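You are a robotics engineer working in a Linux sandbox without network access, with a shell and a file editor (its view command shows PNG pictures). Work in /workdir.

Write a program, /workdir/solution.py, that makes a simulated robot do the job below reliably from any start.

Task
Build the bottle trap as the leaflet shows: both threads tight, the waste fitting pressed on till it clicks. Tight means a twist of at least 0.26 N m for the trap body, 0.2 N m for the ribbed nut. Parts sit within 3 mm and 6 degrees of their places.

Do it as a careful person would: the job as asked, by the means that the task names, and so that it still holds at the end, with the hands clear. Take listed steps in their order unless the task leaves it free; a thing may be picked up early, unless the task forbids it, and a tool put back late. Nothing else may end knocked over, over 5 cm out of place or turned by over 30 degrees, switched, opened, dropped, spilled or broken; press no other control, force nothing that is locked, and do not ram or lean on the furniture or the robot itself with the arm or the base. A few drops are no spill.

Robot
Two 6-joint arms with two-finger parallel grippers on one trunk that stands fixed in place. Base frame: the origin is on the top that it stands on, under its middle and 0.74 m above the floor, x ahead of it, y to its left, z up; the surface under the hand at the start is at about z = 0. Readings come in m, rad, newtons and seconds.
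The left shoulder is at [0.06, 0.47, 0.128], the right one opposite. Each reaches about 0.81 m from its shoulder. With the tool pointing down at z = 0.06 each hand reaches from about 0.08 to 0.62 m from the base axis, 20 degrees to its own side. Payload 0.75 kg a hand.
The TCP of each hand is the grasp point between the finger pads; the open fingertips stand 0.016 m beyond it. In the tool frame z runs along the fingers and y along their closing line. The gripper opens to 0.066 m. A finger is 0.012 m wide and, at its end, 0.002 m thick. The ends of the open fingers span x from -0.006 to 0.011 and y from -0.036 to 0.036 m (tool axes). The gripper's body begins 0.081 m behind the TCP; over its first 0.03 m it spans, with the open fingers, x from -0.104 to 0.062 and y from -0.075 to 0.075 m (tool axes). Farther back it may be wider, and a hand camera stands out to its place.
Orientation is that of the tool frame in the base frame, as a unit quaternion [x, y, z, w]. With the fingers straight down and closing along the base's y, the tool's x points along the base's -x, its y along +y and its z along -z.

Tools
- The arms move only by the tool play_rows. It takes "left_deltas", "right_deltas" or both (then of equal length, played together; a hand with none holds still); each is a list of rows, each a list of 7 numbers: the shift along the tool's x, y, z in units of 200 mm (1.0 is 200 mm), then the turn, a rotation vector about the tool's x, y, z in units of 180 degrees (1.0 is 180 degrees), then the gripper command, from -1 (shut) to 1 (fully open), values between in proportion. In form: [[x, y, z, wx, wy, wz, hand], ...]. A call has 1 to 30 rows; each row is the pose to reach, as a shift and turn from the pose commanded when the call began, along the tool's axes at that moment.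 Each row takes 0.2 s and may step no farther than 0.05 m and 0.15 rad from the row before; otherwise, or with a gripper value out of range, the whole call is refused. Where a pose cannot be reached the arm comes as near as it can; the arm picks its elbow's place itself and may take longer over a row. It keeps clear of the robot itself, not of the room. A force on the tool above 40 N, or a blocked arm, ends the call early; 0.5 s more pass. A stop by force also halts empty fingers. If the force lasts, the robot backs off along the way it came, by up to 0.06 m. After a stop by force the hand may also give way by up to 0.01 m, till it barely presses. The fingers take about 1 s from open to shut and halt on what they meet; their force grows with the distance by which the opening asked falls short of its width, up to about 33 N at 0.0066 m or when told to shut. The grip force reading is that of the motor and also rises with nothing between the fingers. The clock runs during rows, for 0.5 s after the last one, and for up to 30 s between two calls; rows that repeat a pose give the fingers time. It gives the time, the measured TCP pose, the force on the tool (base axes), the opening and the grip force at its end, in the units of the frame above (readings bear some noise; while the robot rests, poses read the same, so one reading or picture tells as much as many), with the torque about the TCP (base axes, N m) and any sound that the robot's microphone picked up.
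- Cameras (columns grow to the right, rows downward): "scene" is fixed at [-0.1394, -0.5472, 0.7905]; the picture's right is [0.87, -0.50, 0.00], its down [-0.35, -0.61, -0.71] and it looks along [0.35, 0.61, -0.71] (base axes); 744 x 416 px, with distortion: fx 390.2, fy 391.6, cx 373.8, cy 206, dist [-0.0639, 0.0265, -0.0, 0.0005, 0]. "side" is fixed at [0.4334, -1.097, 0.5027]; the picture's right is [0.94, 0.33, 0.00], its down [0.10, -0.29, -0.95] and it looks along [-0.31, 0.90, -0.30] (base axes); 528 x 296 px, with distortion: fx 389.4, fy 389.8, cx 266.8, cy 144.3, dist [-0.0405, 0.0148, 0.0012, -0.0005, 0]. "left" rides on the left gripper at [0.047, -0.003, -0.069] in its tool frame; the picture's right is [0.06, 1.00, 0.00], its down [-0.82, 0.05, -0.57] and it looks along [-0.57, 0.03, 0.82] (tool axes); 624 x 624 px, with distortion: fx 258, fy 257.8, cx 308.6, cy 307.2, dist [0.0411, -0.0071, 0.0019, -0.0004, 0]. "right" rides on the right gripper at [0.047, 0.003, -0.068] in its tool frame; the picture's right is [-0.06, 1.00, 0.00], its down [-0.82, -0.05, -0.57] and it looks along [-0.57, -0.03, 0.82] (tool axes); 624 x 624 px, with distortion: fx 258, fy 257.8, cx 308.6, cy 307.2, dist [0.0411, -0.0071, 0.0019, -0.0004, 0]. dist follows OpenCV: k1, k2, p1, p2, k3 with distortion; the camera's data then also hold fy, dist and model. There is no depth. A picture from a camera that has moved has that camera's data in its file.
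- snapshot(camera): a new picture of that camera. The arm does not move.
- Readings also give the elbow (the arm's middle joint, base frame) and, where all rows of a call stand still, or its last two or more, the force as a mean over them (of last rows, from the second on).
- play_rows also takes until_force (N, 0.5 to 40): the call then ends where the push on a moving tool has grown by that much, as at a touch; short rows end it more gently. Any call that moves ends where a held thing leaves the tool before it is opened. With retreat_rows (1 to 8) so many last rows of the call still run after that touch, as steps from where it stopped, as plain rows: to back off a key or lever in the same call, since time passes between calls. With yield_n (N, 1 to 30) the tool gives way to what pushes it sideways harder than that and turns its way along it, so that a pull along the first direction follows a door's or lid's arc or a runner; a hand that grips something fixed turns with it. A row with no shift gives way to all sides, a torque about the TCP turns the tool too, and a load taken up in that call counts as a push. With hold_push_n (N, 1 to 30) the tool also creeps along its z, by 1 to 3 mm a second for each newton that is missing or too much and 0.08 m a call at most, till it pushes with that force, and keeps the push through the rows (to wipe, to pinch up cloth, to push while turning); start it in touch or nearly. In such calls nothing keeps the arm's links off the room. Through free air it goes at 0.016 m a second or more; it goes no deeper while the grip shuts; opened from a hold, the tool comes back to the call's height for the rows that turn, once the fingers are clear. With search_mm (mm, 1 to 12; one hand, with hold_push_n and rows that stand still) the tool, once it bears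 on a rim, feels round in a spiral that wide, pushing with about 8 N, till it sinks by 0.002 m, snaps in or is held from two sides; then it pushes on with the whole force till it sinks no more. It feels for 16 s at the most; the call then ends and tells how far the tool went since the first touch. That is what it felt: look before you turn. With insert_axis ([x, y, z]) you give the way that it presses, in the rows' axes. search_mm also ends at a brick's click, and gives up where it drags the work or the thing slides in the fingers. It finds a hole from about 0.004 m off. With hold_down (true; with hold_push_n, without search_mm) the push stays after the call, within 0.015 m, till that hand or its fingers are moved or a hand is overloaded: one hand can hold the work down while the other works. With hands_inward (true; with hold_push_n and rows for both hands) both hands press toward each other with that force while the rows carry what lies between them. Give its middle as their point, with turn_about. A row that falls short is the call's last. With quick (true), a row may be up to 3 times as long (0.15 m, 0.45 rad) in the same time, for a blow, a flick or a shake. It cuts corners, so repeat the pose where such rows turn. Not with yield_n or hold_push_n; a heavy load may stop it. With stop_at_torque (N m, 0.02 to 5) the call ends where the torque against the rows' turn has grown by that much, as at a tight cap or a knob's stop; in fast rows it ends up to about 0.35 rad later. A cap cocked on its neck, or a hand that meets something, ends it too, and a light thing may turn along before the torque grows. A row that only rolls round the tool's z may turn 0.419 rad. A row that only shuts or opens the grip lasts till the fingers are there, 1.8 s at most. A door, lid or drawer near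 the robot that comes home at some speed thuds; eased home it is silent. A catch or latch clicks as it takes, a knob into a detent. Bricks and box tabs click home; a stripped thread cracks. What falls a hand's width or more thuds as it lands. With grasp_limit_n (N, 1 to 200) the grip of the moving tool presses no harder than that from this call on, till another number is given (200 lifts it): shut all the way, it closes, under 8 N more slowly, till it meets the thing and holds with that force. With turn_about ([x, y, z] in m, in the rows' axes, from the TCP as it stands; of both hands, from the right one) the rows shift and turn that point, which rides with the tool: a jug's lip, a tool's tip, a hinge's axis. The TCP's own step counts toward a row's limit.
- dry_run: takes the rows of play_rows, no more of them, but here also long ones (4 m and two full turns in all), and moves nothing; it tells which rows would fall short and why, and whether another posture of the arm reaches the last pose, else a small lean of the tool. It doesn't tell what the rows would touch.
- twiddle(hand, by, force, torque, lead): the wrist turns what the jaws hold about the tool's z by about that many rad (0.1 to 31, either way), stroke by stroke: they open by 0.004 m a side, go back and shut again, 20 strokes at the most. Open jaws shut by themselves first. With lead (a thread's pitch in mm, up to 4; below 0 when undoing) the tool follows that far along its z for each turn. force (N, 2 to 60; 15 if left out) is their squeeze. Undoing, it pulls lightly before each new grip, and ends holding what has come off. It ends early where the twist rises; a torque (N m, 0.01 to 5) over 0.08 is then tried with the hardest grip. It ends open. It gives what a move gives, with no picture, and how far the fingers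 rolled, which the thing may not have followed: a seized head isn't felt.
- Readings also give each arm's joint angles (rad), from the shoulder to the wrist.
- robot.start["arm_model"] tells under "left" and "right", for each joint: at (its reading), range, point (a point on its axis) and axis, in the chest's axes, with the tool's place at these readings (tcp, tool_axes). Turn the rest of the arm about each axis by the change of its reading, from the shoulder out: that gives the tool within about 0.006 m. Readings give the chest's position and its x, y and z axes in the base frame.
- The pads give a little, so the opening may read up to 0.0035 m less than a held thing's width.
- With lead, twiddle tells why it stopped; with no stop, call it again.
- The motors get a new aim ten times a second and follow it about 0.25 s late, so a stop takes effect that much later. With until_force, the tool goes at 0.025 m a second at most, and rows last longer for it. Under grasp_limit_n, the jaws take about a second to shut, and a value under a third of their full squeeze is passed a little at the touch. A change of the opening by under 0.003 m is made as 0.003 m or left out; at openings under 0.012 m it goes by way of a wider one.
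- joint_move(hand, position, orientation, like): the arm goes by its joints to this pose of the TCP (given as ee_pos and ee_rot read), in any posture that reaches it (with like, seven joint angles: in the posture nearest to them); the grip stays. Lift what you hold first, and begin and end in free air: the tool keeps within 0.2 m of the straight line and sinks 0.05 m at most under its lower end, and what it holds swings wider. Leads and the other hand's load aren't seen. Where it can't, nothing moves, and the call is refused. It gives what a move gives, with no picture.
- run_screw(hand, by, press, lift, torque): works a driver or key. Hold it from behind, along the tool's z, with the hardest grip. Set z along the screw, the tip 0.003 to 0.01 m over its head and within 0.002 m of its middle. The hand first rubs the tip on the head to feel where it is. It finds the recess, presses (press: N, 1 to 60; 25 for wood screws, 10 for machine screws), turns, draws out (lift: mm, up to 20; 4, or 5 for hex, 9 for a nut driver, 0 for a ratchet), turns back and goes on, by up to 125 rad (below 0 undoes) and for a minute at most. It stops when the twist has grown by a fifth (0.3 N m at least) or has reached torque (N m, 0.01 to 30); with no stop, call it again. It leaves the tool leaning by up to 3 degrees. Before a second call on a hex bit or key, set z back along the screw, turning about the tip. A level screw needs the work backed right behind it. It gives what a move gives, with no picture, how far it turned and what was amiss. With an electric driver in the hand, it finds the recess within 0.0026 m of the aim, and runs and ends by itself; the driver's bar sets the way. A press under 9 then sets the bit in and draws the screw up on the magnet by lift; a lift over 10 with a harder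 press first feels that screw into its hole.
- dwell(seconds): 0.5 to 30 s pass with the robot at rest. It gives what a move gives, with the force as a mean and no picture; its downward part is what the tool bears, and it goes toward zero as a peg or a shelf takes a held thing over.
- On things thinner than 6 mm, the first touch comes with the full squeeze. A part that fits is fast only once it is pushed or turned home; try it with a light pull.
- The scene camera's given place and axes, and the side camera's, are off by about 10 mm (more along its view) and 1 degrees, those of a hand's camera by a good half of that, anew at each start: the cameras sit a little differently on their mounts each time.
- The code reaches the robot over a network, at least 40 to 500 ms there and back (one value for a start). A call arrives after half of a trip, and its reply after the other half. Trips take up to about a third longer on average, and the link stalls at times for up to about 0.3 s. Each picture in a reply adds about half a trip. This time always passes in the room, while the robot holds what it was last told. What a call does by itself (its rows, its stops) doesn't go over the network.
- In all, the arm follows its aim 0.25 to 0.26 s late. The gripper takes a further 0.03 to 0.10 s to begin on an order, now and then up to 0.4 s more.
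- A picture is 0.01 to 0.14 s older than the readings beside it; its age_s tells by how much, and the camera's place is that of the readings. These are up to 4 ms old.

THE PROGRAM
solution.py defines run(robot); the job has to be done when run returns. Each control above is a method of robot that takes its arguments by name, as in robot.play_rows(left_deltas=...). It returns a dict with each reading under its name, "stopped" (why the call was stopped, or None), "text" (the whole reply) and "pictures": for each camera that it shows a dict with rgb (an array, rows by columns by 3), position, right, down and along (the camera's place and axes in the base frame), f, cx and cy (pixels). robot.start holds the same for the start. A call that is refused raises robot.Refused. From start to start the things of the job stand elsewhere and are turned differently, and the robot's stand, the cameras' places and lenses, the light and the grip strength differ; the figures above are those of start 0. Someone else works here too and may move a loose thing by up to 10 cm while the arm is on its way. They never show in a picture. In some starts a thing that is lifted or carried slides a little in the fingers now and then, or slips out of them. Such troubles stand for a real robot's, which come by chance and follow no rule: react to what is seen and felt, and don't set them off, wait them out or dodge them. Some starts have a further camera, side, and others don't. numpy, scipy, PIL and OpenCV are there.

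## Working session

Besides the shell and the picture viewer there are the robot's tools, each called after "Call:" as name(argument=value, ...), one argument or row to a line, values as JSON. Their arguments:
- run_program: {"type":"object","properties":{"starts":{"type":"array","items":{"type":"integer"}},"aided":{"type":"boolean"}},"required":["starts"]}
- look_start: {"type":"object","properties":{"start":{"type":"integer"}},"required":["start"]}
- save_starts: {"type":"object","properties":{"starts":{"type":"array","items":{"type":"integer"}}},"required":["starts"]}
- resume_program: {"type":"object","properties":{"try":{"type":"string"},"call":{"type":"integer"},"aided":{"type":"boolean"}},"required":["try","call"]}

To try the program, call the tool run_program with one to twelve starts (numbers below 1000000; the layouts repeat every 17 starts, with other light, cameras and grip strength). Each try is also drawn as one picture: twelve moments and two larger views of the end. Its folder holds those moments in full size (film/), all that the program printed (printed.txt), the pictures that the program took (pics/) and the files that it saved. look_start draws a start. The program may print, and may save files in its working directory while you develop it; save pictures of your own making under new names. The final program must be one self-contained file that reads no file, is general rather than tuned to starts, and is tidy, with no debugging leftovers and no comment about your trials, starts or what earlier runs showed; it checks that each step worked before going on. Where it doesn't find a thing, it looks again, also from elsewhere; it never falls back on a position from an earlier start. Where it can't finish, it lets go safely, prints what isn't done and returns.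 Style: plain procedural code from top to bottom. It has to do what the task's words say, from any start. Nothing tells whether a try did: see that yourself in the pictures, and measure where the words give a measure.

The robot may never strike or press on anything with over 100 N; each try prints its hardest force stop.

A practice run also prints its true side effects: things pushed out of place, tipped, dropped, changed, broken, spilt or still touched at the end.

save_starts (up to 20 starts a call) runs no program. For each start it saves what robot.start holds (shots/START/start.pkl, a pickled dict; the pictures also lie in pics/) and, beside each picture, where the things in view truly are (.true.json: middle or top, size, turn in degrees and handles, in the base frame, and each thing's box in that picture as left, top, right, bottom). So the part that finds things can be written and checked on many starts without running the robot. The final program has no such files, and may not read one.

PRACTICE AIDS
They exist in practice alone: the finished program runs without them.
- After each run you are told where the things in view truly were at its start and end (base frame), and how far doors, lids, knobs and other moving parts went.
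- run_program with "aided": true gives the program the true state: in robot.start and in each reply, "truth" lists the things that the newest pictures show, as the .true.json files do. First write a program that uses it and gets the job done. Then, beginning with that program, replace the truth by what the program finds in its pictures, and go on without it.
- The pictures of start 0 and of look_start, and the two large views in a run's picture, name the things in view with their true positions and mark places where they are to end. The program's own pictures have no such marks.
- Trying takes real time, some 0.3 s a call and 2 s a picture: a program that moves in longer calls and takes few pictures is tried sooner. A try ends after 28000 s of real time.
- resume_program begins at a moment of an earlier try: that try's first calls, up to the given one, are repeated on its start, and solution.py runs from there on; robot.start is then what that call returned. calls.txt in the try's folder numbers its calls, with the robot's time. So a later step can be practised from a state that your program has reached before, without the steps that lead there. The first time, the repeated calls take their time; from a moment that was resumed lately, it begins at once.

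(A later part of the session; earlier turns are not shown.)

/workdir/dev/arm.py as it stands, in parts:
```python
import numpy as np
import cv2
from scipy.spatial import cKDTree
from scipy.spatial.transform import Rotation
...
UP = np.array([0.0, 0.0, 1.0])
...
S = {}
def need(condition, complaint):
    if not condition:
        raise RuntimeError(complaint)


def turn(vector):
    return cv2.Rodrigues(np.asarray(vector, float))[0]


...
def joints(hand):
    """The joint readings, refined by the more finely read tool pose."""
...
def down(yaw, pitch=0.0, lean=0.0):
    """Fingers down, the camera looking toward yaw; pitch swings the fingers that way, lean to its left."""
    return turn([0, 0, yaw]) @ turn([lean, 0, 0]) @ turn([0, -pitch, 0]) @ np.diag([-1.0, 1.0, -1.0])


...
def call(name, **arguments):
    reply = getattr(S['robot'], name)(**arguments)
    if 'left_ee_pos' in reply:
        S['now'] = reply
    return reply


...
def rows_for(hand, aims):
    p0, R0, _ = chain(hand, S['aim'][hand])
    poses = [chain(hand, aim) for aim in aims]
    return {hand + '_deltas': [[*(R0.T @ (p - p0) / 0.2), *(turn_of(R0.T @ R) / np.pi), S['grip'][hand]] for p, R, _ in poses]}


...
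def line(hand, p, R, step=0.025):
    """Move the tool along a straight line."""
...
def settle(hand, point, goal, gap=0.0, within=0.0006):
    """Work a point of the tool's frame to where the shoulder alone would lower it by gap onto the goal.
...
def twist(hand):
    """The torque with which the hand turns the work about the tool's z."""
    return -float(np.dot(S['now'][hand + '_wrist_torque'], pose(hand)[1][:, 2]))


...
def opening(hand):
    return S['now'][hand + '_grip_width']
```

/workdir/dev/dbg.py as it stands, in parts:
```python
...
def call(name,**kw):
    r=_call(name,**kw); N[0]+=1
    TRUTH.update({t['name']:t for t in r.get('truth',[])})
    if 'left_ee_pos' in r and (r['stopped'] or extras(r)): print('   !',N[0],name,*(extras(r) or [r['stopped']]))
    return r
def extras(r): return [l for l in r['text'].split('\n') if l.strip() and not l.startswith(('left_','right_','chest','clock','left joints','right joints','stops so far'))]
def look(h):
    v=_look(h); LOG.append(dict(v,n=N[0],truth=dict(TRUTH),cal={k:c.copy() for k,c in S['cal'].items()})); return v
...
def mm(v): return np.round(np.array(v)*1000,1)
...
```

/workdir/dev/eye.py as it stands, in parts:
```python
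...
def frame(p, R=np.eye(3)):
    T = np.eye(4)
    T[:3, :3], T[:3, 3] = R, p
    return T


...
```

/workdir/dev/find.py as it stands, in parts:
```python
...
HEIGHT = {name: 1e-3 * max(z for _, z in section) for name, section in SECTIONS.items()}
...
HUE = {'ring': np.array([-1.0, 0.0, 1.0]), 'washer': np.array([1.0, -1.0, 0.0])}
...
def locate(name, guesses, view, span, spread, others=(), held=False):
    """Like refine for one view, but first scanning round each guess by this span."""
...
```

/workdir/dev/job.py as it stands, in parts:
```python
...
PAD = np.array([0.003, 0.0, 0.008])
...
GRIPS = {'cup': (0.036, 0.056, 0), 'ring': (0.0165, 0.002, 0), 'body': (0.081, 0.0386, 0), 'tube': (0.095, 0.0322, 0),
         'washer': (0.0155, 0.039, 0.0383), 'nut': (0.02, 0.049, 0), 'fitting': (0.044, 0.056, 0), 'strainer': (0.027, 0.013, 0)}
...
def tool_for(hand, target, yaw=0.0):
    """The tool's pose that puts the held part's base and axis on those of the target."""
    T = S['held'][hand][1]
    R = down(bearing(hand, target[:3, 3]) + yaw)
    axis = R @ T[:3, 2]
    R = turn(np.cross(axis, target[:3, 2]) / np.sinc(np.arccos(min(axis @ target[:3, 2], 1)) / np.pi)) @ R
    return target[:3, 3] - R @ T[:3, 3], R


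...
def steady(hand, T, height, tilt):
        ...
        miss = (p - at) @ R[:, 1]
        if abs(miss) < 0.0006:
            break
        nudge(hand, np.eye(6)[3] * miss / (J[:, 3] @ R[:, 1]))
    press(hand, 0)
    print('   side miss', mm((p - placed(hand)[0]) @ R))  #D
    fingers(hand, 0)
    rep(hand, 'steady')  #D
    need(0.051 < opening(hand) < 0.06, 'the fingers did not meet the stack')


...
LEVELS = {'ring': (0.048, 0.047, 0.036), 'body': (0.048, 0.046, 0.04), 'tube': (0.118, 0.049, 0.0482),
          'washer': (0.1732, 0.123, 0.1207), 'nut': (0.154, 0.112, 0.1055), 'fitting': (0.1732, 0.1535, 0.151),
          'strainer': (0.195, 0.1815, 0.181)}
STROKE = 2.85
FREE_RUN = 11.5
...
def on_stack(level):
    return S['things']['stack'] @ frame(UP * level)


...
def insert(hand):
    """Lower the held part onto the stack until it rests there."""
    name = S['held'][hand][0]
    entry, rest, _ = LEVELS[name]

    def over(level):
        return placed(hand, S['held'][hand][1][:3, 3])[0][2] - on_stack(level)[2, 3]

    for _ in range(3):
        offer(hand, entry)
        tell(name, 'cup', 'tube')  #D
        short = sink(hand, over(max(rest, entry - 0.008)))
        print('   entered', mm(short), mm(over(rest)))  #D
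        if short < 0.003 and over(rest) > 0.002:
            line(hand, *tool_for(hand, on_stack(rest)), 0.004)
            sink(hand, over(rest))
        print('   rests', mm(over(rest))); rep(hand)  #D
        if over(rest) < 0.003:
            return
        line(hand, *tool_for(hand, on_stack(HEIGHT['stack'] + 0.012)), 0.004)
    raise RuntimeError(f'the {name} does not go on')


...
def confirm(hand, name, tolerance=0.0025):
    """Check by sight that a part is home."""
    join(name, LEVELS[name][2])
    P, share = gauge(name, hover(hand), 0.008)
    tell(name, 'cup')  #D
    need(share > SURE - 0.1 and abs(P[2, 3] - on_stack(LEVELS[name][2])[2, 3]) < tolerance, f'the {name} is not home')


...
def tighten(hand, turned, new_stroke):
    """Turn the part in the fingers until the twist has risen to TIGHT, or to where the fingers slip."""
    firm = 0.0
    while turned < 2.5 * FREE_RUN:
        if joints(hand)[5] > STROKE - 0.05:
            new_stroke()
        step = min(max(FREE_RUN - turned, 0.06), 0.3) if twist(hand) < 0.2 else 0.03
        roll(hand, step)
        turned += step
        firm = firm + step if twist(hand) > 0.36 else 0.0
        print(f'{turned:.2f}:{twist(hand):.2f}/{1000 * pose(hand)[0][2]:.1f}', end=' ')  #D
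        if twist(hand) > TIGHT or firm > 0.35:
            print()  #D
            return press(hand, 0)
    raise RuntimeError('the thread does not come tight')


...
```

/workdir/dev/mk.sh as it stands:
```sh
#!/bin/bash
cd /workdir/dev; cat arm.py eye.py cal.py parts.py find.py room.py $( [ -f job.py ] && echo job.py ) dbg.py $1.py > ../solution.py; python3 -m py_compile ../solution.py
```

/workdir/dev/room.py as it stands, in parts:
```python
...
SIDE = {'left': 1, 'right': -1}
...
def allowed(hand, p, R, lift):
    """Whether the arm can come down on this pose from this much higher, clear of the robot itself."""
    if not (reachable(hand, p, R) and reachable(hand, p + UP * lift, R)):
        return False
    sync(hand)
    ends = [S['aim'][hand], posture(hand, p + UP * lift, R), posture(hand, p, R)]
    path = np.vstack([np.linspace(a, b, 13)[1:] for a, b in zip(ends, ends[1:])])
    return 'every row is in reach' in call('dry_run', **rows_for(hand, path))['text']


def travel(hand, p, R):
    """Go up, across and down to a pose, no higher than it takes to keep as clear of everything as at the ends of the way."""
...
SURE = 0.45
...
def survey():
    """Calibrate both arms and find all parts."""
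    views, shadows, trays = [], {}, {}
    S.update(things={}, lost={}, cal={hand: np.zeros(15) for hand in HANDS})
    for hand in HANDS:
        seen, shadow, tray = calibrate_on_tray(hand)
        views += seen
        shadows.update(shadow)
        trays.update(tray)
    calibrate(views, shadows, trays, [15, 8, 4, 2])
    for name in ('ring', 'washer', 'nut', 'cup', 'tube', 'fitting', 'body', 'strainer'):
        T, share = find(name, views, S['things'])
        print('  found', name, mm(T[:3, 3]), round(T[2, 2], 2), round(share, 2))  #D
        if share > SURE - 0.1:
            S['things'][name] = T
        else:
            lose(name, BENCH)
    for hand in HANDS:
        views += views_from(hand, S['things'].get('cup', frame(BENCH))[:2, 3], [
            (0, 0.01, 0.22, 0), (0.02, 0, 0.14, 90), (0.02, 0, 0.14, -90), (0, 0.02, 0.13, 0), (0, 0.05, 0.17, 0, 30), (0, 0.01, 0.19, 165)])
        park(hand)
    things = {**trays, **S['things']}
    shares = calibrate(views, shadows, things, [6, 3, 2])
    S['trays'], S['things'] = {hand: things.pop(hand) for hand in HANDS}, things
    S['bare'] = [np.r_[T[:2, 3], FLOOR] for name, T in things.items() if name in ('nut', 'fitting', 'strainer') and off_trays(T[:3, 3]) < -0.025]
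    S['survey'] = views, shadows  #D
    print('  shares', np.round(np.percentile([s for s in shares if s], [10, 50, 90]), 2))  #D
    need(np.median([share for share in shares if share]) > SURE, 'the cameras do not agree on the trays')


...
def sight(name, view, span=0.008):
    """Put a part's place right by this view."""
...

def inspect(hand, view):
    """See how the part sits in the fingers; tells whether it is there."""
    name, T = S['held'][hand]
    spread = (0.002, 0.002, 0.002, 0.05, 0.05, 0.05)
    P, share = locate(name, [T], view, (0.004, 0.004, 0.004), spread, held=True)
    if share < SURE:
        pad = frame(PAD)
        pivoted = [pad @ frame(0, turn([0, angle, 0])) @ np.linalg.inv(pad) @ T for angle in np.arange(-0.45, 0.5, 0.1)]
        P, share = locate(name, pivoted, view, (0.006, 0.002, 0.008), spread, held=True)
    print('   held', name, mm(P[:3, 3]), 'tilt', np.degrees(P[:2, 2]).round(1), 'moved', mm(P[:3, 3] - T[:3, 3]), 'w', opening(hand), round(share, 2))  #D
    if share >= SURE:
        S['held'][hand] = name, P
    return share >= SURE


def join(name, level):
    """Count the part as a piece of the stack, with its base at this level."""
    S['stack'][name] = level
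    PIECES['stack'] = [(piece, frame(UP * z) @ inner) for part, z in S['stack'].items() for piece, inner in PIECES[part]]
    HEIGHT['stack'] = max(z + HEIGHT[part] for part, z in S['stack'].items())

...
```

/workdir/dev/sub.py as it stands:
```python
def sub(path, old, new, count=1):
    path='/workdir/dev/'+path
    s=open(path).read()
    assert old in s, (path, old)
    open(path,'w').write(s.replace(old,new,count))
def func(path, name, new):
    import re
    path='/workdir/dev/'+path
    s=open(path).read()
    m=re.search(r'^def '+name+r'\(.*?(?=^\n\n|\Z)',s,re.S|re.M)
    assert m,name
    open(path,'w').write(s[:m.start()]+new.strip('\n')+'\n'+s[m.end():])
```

```bash
cd /workdir/runs; grep -h -o "would fall short[^\"]\{0,400\}" -r 04*/printed.txt 03*/printed.txt 04*/calls.txt | sort | uniq -c | sort -rn | head -12; echo; cat 043_start12/printed.txt | cut -c1-220 | tail -60
```

```text
  found ring [ 92.1 252.5  12.1] 1.0 0.81
  found washer [  30.9 -178.1   13.9] 1.0 0.81
  found nut [  29.5 -263.4    5.1] 1.0 0.79
  found cup [127.2  14.4   0.3] 1.0 0.6
  found tube [172.8 185.7   4.5] 1.0 0.75
  found fitting [ 114.7 -163.2    4.3] 1.0 0.81
  found body [145.3 305.2  32.6] -0.0 0.73
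  found strainer [ 149.7 -271.7    5.1] 1.0 0.71
  shares [0.64 0.77 0.89]
CHECKPOINT 0 call 125 sim 259 09:55:21
   axes cup yaw -50 z [ 0.  0. -1.] merit 18.3
   sight cup [126.7  15.3   0.4] moved [-0.   0.1  0.3] tilt [0. 0.] 0.69
   near [('washer', 94, 0.73), ('nut', 95, 0.68), ('fitting', 108, 0.69)]
   sight cup [126.8  15.    0.4] moved [ 0.1 -0.3  0. ] tilt [0. 0.] 0.7
#134 278s shut left p [127.4  15.8  35. ] z [0. 0.] q5 0.91 F [0.8, -7.7, 10.4] T [0.76, 0.24, 0.01] w 0.0532 g 32.6
   held cup [-0.7  0.4 34.4] tilt [-0.3 -0.1] moved [-0.1  0.4 -1.7] w 0.0532 0.67
   place [165.  -0.   0.] 0 25.0
   held cup [-0.7  0.4 34.4] tilt [-0.3 -0.2] moved [-0. -0.  0.] w 0.0532 0.73
   sight cup [165.2   2.1   0. ] moved [-0.5 -0.3  0. ] tilt [0. 0.] 0.71
CHECKPOINT 1 call 151 sim 311 09:56:09
   axes ring yaw 80 z [ 0.  0. -1.] merit 17.2
   sight ring [ 93.  251.8  11.9] moved [ 0.7  0.  -0.4] tilt [0. 0.] 0.77
   near [('tube', 122, 0.68), ('body', 215, 0.6)]
   sight ring [ 92.9 251.5  11.8] moved [-0.1 -0.3 -0.1] tilt [0. 0.] 0.75
#164 335s shut left p [ 96.4 277.9  28.6] z [0.  0.1] q5 -1.33 F [0.4, 4.5, -0.4] T [-0.14, -0.07, -0.02] w 0.003 g 33.2
   held ring [  2.6 -25.8  16.1] tilt [-0.2 -0.4] moved [ 0.   0.9 -0.3] w 0.003 0.78
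   held ring [  2.5 -25.7  15.4] tilt [ 1.2 -0.5] moved [-0.1  0.1 -0.7] w 0.003 0.76
   sight stack [165.6   2.1   0.6] moved [ 0.4 -0.   0.6] tilt [0. 0.] 0.73
   TRUTH ring [0.169, 0.005, 0.053] yaw -159.0 tilt 2 [0.05, 0.056] 
   TRUTH cup [0.168, 0.006, 0.024] yaw -60.0 tilt 0 [0.0, 0.048] 
   TRUTH tube [0.175, 0.189, 0.067] yaw -5.0 tilt 0 [0.004, 0.129] 
   entered 1.8 1.9
   rests 1.9
#180 364s  left p [192.    4.8  64.2] z [-1.5  1.3] q5 0.1 F [-0.2, 2.6, 2.6] T [-0.05, 0.11, 0.0] w 0.003 g 32.7
   sight stack [163.6   2.3   0.8] moved [-2.1  0.3  0.2] tilt [0. 0.] 0.7
   gauge ring [163.6   2.7  35.7] moved [ 0.   0.4 -1.1] 0.73
   TRUTH ring [0.166, 0.007, 0.038] yaw -161.0 tilt 0 [0.036, 0.04] 
   TRUTH cup [0.167, 0.006, 0.024] yaw -62.0 tilt 0 [0.0, 0.048] 
CHECKPOINT 2 call 188 sim 377 09:57:21
   axes body yaw 65 z [-0.159 -0.07  -0.985] merit 17.7
   sight body [145.2 304.3  32.2] moved [ 0.7  0.  -0.9] tilt [52.5 23. ] 0.71
   near [('tube', 35, 0.42)]
   sight body [145.2 304.5  32. ] moved [ 0.   0.2 -0.2] tilt [52.4 23.1] 0.69
#198 397s shut left p [217.7 336.   40.1] z [-9.5 -4.1] q5 -0.83 F [-0.2, 0.7, -1.0] T [0.16, 0.16, -0.09] w 0.0377 g 32.9
   held body [76.5  0.3 21.5] tilt [-56.3  -0.2] moved [ 0.4 -0.  -0.5] w 0.0377 0.58
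   place [ 85. 100.   0.] 20 19.8
   held body [76.7  0.2 21.4] tilt [-56.4  -0.1] moved [ 0.2 -0.1 -0.2] w 0.0377 0.58
Trouble: the left hand cannot get at the body
      at screw_on_body > bring > take > grasp > best_axes call 237
   axes body yaw 0 z [ 0.  0. -1.] merit 20.0
   sight body [88.4 94.9  0. ] moved [ 3.1 -7.1  0. ] tilt [0. 0.] 0.06
Trouble: the body is not where it was
      at screw_on_body > bring > take > grasp > sight > need call 245
Not done: the trap body, the dip tube, the washer, the ribbed nut, the waste fitting, the strainer
cpu 38
```

```bash
cd /workdir/runs; cat 043_start1/printed.txt | cut -c1-260; tail -5 043_start1/calls.txt | cut -c1-300
```

```text
  found ring [ 86.8 195.6  12.4] 1.0 0.83
  found washer [  66.9 -211.8   12.7] 1.0 0.77
  found nut [  97.3 -292.1    3.2] 1.0 0.72
  found cup [128.   20.5  -0.2] 1.0 0.65
  found tube [266.9 189.8   3.7] 1.0 0.74
  found fitting [ 195.3 -184.5    3.2] 1.0 0.75
  found body [169.8 258.4   3.9] 1.0 0.77
  found strainer [ 180.8 -274.9    2.7] 1.0 0.67
  shares [0.6  0.76 0.87]
CHECKPOINT 0 call 125 sim 250 09:55:15
   axes cup yaw -50 z [ 0.  0. -1.] merit 18.3
   sight cup [127.5  20.8   0.4] moved [-0.3  0.3  0.2] tilt [0. 0.] 0.67
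   near [('washer', 90, 0.64), ('nut', 58, 0.6)]
   sight cup [127.6  20.7   0.7] moved [ 0.1 -0.   0.2] tilt [0. 0.] 0.69
#134 268s shut left p [128.   21.1  35.7] z [-0.1  0. ] q5 0.91 F [-0.7, -1.1, 9.0] T [0.46, -0.04, 0.04] w 0.0533 g 32.9
   held cup [-0.4 -0.4 34.7] tilt [-0.2  0.3] moved [ 0.2 -0.4 -1.2] w 0.0533 0.65
   place [165.  -0.   0.] 0 25.0
   held cup [-0.4 -0.3 34.7] tilt [-0.   0.2] moved [-0.  0. -0.] w 0.0533 0.72
   sight cup [165.5   0.4   0.1] moved [ 0.1 -0.9  0.1] tilt [0. 0.] 0.7
CHECKPOINT 1 call 151 sim 299 09:56:00
   axes ring yaw -70 z [ 0.  0. -1.] merit 17.6
   sight ring [ 86.8 195.2  12.4] moved [-0.1  0.4 -0.1] tilt [0. 0.] 0.72
   near []
   sight ring [ 86.7 195.3  12.4] moved [-0.   0.2  0. ] tilt [0. 0.] 0.72
#162 318s shut left p [ 95.5 170.   29.3] z [ 0.3 -0. ] q5 1.26 F [1.3, -2.5, -0.1] T [0.24, 0.16, 0.01] w 0.0022 g 33.0
   held ring [  4.1 -26.2  16.7] tilt [0.2 0.6] moved [ 1.2  0.4 -0. ] w 0.0022 0.68
   held ring [  4.  -26.2  16.9] tilt [-0.2  0.7] moved [-0.  -0.   0.2] w 0.0022 0.73
   sight stack [165.3   0.5   0.3] moved [-0.2  0.2  0.2] tilt [0. 0.] 0.75
   TRUTH ring [0.167, 0.001, 0.053] yaw -1.0 tilt 1 [0.051, 0.056] 
   TRUTH cup [0.168, 0.002, 0.024] yaw -63.0 tilt 0 [0.0, 0.048] 
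   TRUTH tube [0.266, 0.191, 0.067] yaw 166.0 tilt 0 [0.004, 0.129] 
   entered 0.6 0.6
   rests 0.6
#181 351s  left p [191.2   1.1  65.2] z [0.7 0.3] q5 0.09 F [3.6, -10.5, 1.5] T [0.36, 0.12, -0.01] w 0.0022 g 32.9
   sight stack [165.4   0.5   0.4] moved [ 0.1 -0.   0.1] tilt [0. 0.] 0.75
   gauge ring [165.5   0.5  35.8] moved [ 0.  -0.  -0.6] 0.8
   TRUTH ring [0.168, 0.002, 0.038] yaw -3.0 tilt 0 [0.036, 0.04] 
   TRUTH cup [0.168, 0.002, 0.024] yaw -63.0 tilt 0 [0.0, 0.048] 
CHECKPOINT 2 call 189 sim 363 09:57:12
   axes body yaw 0 z [ 0.  0. -1.] merit 20.0
   sight body [169.3 257.1   4.1] moved [-0.   0.1  0.3] tilt [0.3 0.1] 0.66
   near [('tube', 253, 0.69), ('fitting', 81, 0.59), ('stack', 119, 0.71)]
   sight body [169.3 257.    4.2] moved [-0.  -0.1  0.1] tilt [0.3 0.1] 0.67
#198 378s shut left p [169.6 257.6  84.4] z [-0.   0.2] q5 0.04 F [-3.6, 1.2, 5.3] T [-0.02, -0.11, -0.01] w 0.0367 g 32.3
   held body [-0.7 -0.7 80.1] tilt [0.4 0.5] moved [-0.6 -0.1 -0.8] w 0.0367 0.67
   held body [-0.8 -0.6 80.2] tilt [0.4 0.4] moved [-0.  0.  0.] w 0.0367 0.6
   sight stack [165.4   0.1   0.3] moved [-0.  -0.4 -0.1] tilt [0. 0.] 0.8
   TRUTH body [0.167, -0.012, 0.091] yaw -90.0 tilt 0 [0.052, 0.13] 
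   TRUTH cup [0.168, 0.002, 0.024] yaw -63.0 tilt 0 [0.0, 0.048] 
   TRUTH tube [0.266, 0.191, 0.067] yaw 166.0 tilt 0 [0.004, 0.129] 
   entered 0.3 0.3
   rests 0.3
#213 404s  left p [164.7  -0.3 126.8] z [0.1 0.7] q5 0.03 F [0.7, -1.1, 0.0] T [0.16, -0.07, 0.0] w 0.0367 g 32.7
#214 406s pressed left p [164.9   1.  126.3] z [0.1 1.2] q5 0.03 F [-1.6, 9.2, 15.0] T [-0.17, 0.01, -0.02] w 0.0367 g 32.6
#215 409s rolled left p [165.4   0.3 124.2] z [0.1 1.2] q5 2.85 F [2.8, -11.0, 23.5] T [0.53, -0.03, 0.03] w 0.0367 g 33.2
   sunk 2.1 2.82
   TRUTH body [0.163, 0.015, 0.084] yaw 108.0 tilt 0 [0.045, 0.123] 
   TRUTH cup [0.167, 0.002, 0.024] yaw -64.0 tilt 0 [0.0, 0.048] 
   gauge body [165.6   0.   44.6] moved [ 0.2 -0.1 -1.7] 0.61
#223 425s pressed left p [165.5  -0.4 125.2] z [0.1 0.9] q5 -2.85 F [-3.1, 10.9, 13.8] T [-0.45, -0.33, 0.01] w 0.0371 g 33.0
#224 430s rolled left p [166.   -0.2 121.6] z [0.2 1.3] q5 2.84 F [-1.2, 6.3, 13.5] T [-0.63, -0.21, 0.06] w 0.0371 g 32.9
   sunk 3.5 5.7
   TRUTH body [0.158, 0.01, 0.081] yaw 140.0 tilt 1 [0.042, 0.121] 
   TRUTH cup [0.168, 0.002, 0.024] yaw -68.0 tilt 1 [0.0, 0.049] 
   gauge body [166.3   0.6  41.7] moved [ 0.8  0.6 -2.9] 0.6
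   side [164.8  -2.3  68.8] moved [-1.4 -1.6  0.6] tilt [0.1 0.1] 0.7 room 15.0
   side miss [-1.7 -0.6 -0.6]
#242 473s steady right p [164.7  -1.4  85.1] z [28.5 49.3] q5 -0.22 F [0.8, -0.6, -0.2] T [0.07, -0.1, 0.05] w 0.0529 g 33.3
8.81:0.09/191.7 9.11:0.07/191.8 9.41:0.04/191.9 9.71:0.06/192.0 10.01:0.07/191.9 10.31:0.07/192.1 10.61:0.08/192.0 10.91:0.03/192.1 11.21:0.08/192.1 11.50:0.06/192.1 11.56:0.11/192.2 11.62:0.07/192.3 11.68:0.05/192.3 11.74:0.08/192.3 11.80:0.10/192.3 11.86:0.0
   TRUTH body [0.166, -0.012, 0.151] yaw -96.0 tilt 1 [0.111, 0.191] 
   TRUTH cup [0.167, 0.002, 0.096] yaw -68.0 tilt 1 [0.071, 0.121] 
   held stack [ -2.7  -0.3 120.6] tilt [1.1 0.2] moved [-6.  -0.1 -0.2] w 0.0371 0.57
   place [165.  -0.   0.] 0 25.0
   held stack [ -2.6  -0.3 120.8] tilt [1.  0.1] moved [0.1 0.1 0.2] w 0.0371 0.58
   sight stack [165.5  -0.9   0. ] moved [0.8 0.2 0. ] tilt [0. 0.] 0.61
   gauge body [165.5  -0.9  40. ] moved [0. 0. 0.] 0.57
   TRUTH body [0.171, -0.012, 0.079] yaw -75.0 tilt 0 [0.04, 0.118] 
   TRUTH cup [0.168, 0.0, 0.024] yaw -47.0 tilt 0 [0.0, 0.048] 
CHECKPOINT 3 call 299 sim 573 10:02:33
   axes tube yaw 0 z [ 0.  0. -1.] merit 20.0
   sight tube [265.7 188.4   3.5] moved [ 0.  -0.4 -0.3] tilt [0. 0.] 0.64
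   near [('stack', 65, 0.62)]
   sight tube [265.8 188.5   3.2] moved [ 0.1  0.2 -0.3] tilt [0. 0.] 0.68
#311 594s shut left p [265.8 187.9  98.1] z [-0.2 -0.2] q5 0.04 F [0.5, 0.0, -0.2] T [-0.07, -0.11, 0.03] w 0.0306 g 33.1
   held tube [ 0.5  0.5 94.4] tilt [-0.1 -0.4] moved [-0.1  0.1 -0.4] w 0.0306 0.68
   held tube [ 0.4  0.4 94.6] tilt [-0.1 -0.3] moved [-0.1 -0.1  0.2] w 0.0306 0.76
   sight stack [165.6  -1.2  -0. ] moved [ 0.1 -0.3 -0. ] tilt [0. 0.] 0.66
   TRUTH tube [0.167, 0.001, 0.184] yaw 142.0 tilt 0 [0.122, 0.247] 
   TRUTH cup [0.168, 0.0, 0.024] yaw -47.0 tilt 0 [0.0, 0.048] 
   entered -2.2 58.8
   rests -1.1
#326 623s  left p [165.3  -1.5 142.4] z [-0.3 -0.1] q5 0.04 F [4.6, -23.7, 3.1] T [0.39, -0.01, 0.01] w 0.0306 g 33.2
   sight stack [165.3  -1.1  -0.2] moved [-0.3  0.1 -0.2] tilt [0. 0.] 0.64
   gauge tube [165.5  -1.4  47. ] moved [ 0.1 -0.3 -1.1] 0.78
   TRUTH tube [0.167, 0.0, 0.111] yaw 142.0 tilt 0 [0.048, 0.173] 
   TRUTH cup [0.167, 0.0, 0.024] yaw -47.0 tilt 0 [0.0, 0.048] 
CHECKPOINT 4 call 333 sim 634 10:03:20
   side [165.   -0.4   0.7] moved [-0.4  0.7  0.9] tilt [0.1 0. ] 0.75 room 15.0
   side miss [-0.9 -0.2 -1.6]
#341 656s steady left p [165.7  -1.8  85.7] z [ 12.3 -56. ] q5 0.03 F [0.2, 2.0, 0.1] T [-0.36, -0.09, -0.06] w 0.0518 g 32.7
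   axes washer yaw -70 z [ 0.  0. -1.] merit 14.0
   sight washer [  67.4 -212.    12. ] moved [ 0.2 -0.6 -0.6] tilt [0. 0.] 0.74
   near [('nut', 132, 0.73), ('fitting', 235, 0.69), ('stack', 33, 0.18)]
   sight washer [  67.7 -212.    11.3] moved [ 0.3  0.  -0.7] tilt [0. 0.] 0.78
#351 671s shut right p [  67.5 -211.8   26.3] z [-0.   0.1] q5 1.23 F [0.6, -0.5, 6.8] T [-0.34, 0.05, 0.01] w 0.0382 g 0.8
   held washer [-0.7 -0.  16.4] tilt [2.1 0.3] moved [-0.8  0.   0.7] w 0.0382 0.8
   held washer [-0.8 -0.1 16.7] tilt [2.5 0.3] moved [-0.1 -0.   0.3] w 0.0382 0.67
   sight stack [164.3  -1.2  -0.2] moved [-1.1 -0.1 -0. ] tilt [-0.1  0.1] 0.55
   TRUTH washer [0.166, -0.001, 0.182] yaw -16.0 tilt 2 [0.178, 0.186] 
   TRUTH cup [0.167, 0.0, 0.025] yaw -47.0 tilt 0 [0.001, 0.049] 
   TRUTH tube [0.166, 0.0, 0.111] yaw 142.0 tilt 0 [0.049, 0.174] 
   entered -1.2 41.0
   rests -0.7
#369 705s  right p [163.5  -1.5 138.8] z [-0.5 -2.5] q5 -0.0 F [5.4, 24.7, 3.2] T [-0.37, -0.07, 0.0] w 0.0385 g 2.1
   sight stack [164.1  -1.1  -0.1] moved [-0.1  0.1  0.1] tilt [-0.3 -0.1] 0.72
   gauge washer [163.4  -1.5 119. ] moved [-0.2 -0.1 -1.6] 0.72
   TRUTH washer [0.166, -0.001, 0.125] yaw -18.0 tilt 0 [0.122, 0.128] 
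   TRUTH cup [0.167, 0.0, 0.025] yaw -47.0 tilt 0 [0.001, 0.049] 
CHECKPOINT 5 call 377 sim 718 10:05:28
   axes nut yaw -10 z [ 0.  0. -1.] merit 19.7
   sight nut [  98.1 -291.8    3.5] moved [ 0.2 -0.6 -0.5] tilt [0. 0.] 0.78
   near [('fitting', 223, 0.69), ('strainer', 35, 0.51), ('stack', 224, 0.69)]
   sight nut [  98.1 -291.8    3.1] moved [-0.  -0.  -0.4] tilt [0. 0.] 0.73
#387 736s shut right p [  97.6 -291.3   23.1] z [-0.2  0.1] q5 0.17 F [0.0, 5.8, -0.5] T [-0.34, 0.02, 0.06] w 0.0475 g 33.0
   held nut [ 0.5 -0.1 19.8] tilt [0.3 0.4] moved [ 0.1 -0.1 -0.2] w 0.0475 0.74
   held nut [ 0.5 -0.1 19.8] tilt [0.6 0.6] moved [-0.  -0.  -0.1] w 0.0475 0.62
   sight stack [164.2  -0.9  -0.1] moved [ 0.1  0.1 -0. ] tilt [-0.2 -0.1] 0.57
   TRUTH nut [0.167, 0.0, 0.17] yaw -65.0 tilt 0 [0.157, 0.183] 
   TRUTH cup [0.167, 0.0, 0.025] yaw -47.0 tilt 0 [0.001, 0.049] 
   TRUTH tube [0.166, 0.0, 0.111] yaw 142.0 tilt 0 [0.049, 0.174] 
   entered -4.1 29.9
   rests 0.5
#410 780s  right p [163.5  -0.8 132.2] z [-0.5 -0.4] q5 -0.01 F [5.9, 22.6, 2.4] T [-0.38, -0.06, 0.03] w 0.0475 g 32.9
   gauge nut [163.7  -1.8 111.6] moved [-0.2 -0.7 -0.3] 0.67
0.30:0.04/131.3 0.60:0.09/131.0 0.90:0.09/130.9 1.20:0.10/130.7 1.50:0.08/130.6 1.80:0.05/130.4 2.10:0.08/130.4 2.40:0.04/130.2 2.70:0.07/130.0 3.00:0.07/130.0 3.30:0.10/129.8 3.60:0.08/129.7 3.90:0.06/129.6 4.20:0.04/129.6 4.50:0.07/129.5 4.80:0.07/129.4 5.10
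6.00:0.09/129.3 6.30:0.02/128.9 6.60:0.09/128.7 6.90:0.06/128.7 7.20:0.08/128.5 7.50:0.08/128.5 7.80:0.06/128.3 8.10:0.12/128.0 8.40:0.05/127.9 8.70:0.08/127.7 9.00:0.09/127.9 9.30:0.09/127.7 9.60:0.10/127.4 9.90:0.15/127.0 10.20:0.12/127.0 10.50:0.11/126.8 10
11.50:0.10/126.0 11.56:0.10/126.0 11.62:0.09/126.0 11.68:0.12/126.0 11.74:0.08/125.6 11.80:0.09/125.6 11.86:0.10/125.5 11.92:0.09/125.6 11.98:0.10/125.5 12.04:0.08/125.5 12.10:0.09/125.5 12.16:0.17/125.5 12.22:0.22/125.4 12.25:0.24/125.5 12.28:0.27/125.4 12.31
   sight stack [162.8   0.8  -0.2] moved [-1.4  1.7 -0. ] tilt [0.2 0.2] 0.56
   gauge nut [163.3   1.  105.4] moved [ 0.1 -0.1  0. ] 0.38
   TRUTH nut [0.166, 0.001, 0.119] yaw -66.0 tilt 1 [0.106, 0.133] 
   TRUTH cup [0.167, -0.001, 0.025] yaw -48.0 tilt 1 [0.0, 0.05] 
CHECKPOINT 6 call 507 sim 947 10:15:00
   axes fitting yaw 0 z [ 0.  0. -1.] merit 20.0
   sight fitting [ 194.2 -184.8    4.2] moved [-0.2 -0.2 -0.4] tilt [0. 0.] 0.72
   near [('strainer', 62, 0.58), ('stack', 240, 0.49)]
   sight fitting [ 194.4 -184.8    4.1] moved [ 0.2  0.  -0.1] tilt [0. 0.] 0.71
#517 964s shut right p [ 194.8 -184.1   47.5] z [0.2 0. ] q5 0.0 F [3.4, 4.6, 10.5] T [-0.41, 0.18, -0.05] w 0.0533 g 32.7
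   held fitting [ 0.8  0.1 43.5] tilt [0.1 0. ] moved [ 0.1  0.  -1.1] w 0.0533 0.78
Trouble: a place is beyond the right arm
      at press_on_fitting > bring > insert > offer > travel > need call 520
   held fitting [ 0.6  0.1 43.6] tilt [0.2 0. ] moved [-0.1 -0.   0.1] w 0.0533 0.78
   place [ 194.4 -184.6    4. ] 0 24.0
   held fitting [ 0.6  0.1 43.6] tilt [0.3 0. ] moved [-0. -0.  0.] w 0.0533 0.77
   side [164.2  -1.9   0.7] moved [ 1.4 -2.7  0.9] tilt [0.5 0.3] 0.79 room 15.0
   side miss [-1.1  0.5 -1.8]
#548 1033s steady left p [165.   -3.6  86. ] z [ 12.1 -56. ] q5 0.03 F [1.1, 2.0, 0.2] T [-0.38, -0.11, -0.13] w 0.0518 g 32.3
   axes fitting yaw 0 z [ 0.  0. -1.] merit 20.0
   sight fitting [ 193.7 -186.1    3.9] moved [ 0.6  1.2 -0.1] tilt [0. 0.] 0.74
   near [('strainer', 80, 0.62), ('stack', 241, 0.6)]
   sight fitting [ 193.7 -186.3    4. ] moved [ 0.  -0.1  0.1] tilt [0. 0.] 0.71
#557 1049s shut right p [ 193.5 -186.    48.2] z [-0.1  0.1] q5 -0.01 F [-0.5, -0.5, 6.7] T [-0.07, 0.11, 0.04] w 0.0533 g 33.4
   held fitting [-0.1 -0.1 44.2] tilt [0.6 0.2] moved [-0.5 -0.1 -0.3] w 0.0533 0.78
Trouble: a place is beyond the right arm
      at press_on_fitting > bring > insert > offer > travel > need call 560
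   held fitting [-0.1 -0.2 44.2] tilt [0.6 0.3] moved [-0.1 -0.   0. ] w 0.0533 0.78
   place [ 194.4 -184.6    4. ] 0 24.0
   held fitting [-0.1 -0.2 44.1] tilt [0.6 0.3] moved [ 0.1 -0.  -0.1] w 0.0533 0.78
Not done: the waste fitting, the strainer
cpu 55
574 1078.4 s play_rows
575 1080.8 s play_rows
576 1083.0 s play_rows
577 1089.0 s play_rows
578 1092.5 s play_rows
```

```bash
cd /workdir/dev; cat > /tmp/ed1.py <<'EOF'
from sub import *
func('job.py','offer','''
def offer(hand, level, yaw):
    """Look at the held part and at the stack together, and line the part up just above this level."""
    above = HEIGHT['stack'] + 0.014
    p, R = tool_for(hand, on_stack(above), yaw)
    travel(hand, p - R[:, 0] * 0.045, R)
    view = look(hand)
    need(inspect(hand, view), f'the {S["held"][hand][0]} is not in the fingers')
    sight('stack', view)
    line(hand, *tool_for(hand, on_stack(above - 0.002), yaw))
    line(hand, *tool_for(hand, on_stack(level + 0.004), yaw), 0.004)
    settle(hand, S['held'][hand][1][:3, 3], on_stack(level)[:3, 3], 0.003, 0.0004)
''')
sub('job.py',"    entry, rest, _ = LEVELS[name]\n","    entry, rest, _ = LEVELS[name]\n    yaw = SIDE[hand] * np.pi / 2 * ('body' in S['stack'])\n")
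sub('job.py',"offer(hand, entry)","offer(hand, entry, yaw)")
sub('job.py',"line(hand, *tool_for(hand, on_stack(rest)), 0.004)","line(hand, *tool_for(hand, on_stack(rest), yaw), 0.004)")
sub('job.py',"line(hand, *tool_for(hand, on_stack(HEIGHT['stack'] + 0.012)), 0.004)","line(hand, *tool_for(hand, on_stack(HEIGHT['stack'] + 0.012), yaw), 0.004)")
sub('room.py',"""    return 'every row is in reach' in call('dry_run', **rows_for(hand, path))['text']""",
"""    text = call('dry_run', **rows_for(hand, path))['text']
    if 'every row is in reach' not in text: print('   dry', mm(p), text.replace('\\n', ' | ')[:330])  #D
    return not any(int(row) >= 12 for rows in re.findall(r'fall short: ([^(]*)', text) for row in re.findall(r'\\d+', rows))""")
sub('arm.py',"import numpy as np\nimport cv2\n","import re\n\nimport cv2\nimport numpy as np\n")
func('room.py','inspect','''
def inspect(hand, view):
    """See how the part sits in the fingers; tells whether it is there."""
    name, T = S['held'][hand]
    spread = (0.002, 0.002, 0.002, 0.05, 0.05, 0.05)
    P, share = locate(name, [T], view, (0.004, 0.004, 0.004), spread, held=True)
    if name in HUE:
        level, plain = locate(name, [T], view, (0.004, 0.004, 0.004), (0.002, 0.002, 0.002, 0, 0, 0), held=True)
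        print('   flat', mm(level[:3, 3]), round(plain, 2), round(share, 2))  #D
        if plain > share - 0.08:
            P, share = level, plain
    if share < SURE:
        pad = frame(PAD)
        pivoted = [pad @ frame(0, turn([0, angle, 0])) @ np.linalg.inv(pad) @ T for angle in np.arange(-0.45, 0.5, 0.1)]
        P, share = locate(name, pivoted, view, (0.006, 0.002, 0.008), spread, held=True)
    print('   held', name, mm(P[:3, 3]), 'tilt', np.degrees(P[:2, 2]).round(1), 'moved', mm(P[:3, 3] - T[:3, 3]), 'w', opening(hand), round(share, 2))  #D
    if share >= SURE:
        S['held'][hand] = name, P
    return share >= SURE
''')
sub('job.py',"""    T = S['held'][hand][1]
    S['held'][hand] = 'stack', T @ frame(UP * (S['stack']['body'] - LEVELS['body'][2]))
""","""    outlet = S['held'][hand][1][:2, 0]
    S['held'][hand] = 'stack', frame(UP * (LEVELS['body'][2] + GRIPS['body'][0]), down(np.arctan2(outlet[1], outlet[0]) + np.pi))
""")
sub('job.py',"need(share > SURE - 0.1 and abs(P[2, 3]","need(share > SURE - 0.2 and abs(P[2, 3]")
sub('job.py',"need(0.051 < opening(hand) < 0.06","need(0.048 < opening(hand) < 0.06")
sub('job.py',"step = min(max(FREE_RUN - turned, 0.06), 0.3) if twist(hand) < 0.2 else 0.03","step = min(max(FREE_RUN - turned, 0.1), 1.0, STROKE - joints(hand)[5]) if twist(hand) < 0.2 else 0.04")
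sub('dbg.py',"TRIES=2","TRIES=4")
sub('room.py',"    S['survey'] = views, shadows  #D\n","")
sub('dbg.py',"if 'left_ee_pos' in r and (r['stopped'] or extras(r)): print('   !',N[0],name,*(extras(r) or [r['stopped']]))","if 'left_ee_pos' in r and (r['stopped'] or extras(r)): print('   !',N[0],name,*(extras(r) or [r['stopped']]))")
EOF
python3 /tmp/ed1.py && ./mk.sh e0 && python3 - <<'EOF'
import numpy as np
exec(open('/workdir/dev/arm.py').read())
print(down(0.3+np.pi))
EOF
free -m; nproc
```

```text
               total        used        free      shared  buff/cache   available
Mem:            3984         350        3468          13         390        3634
Swap:              0           0           0
2Traceback (most recent call last):
  File "/tmp/ed1.py", line 1, in <module>
    from sub import *
ModuleNotFoundError: No module named 'sub'
```

```bash
cd /workdir/dev; PYTHONPATH=. python3 /tmp/ed1.py && ./mk.sh e0 && echo built
```

```text
built
```

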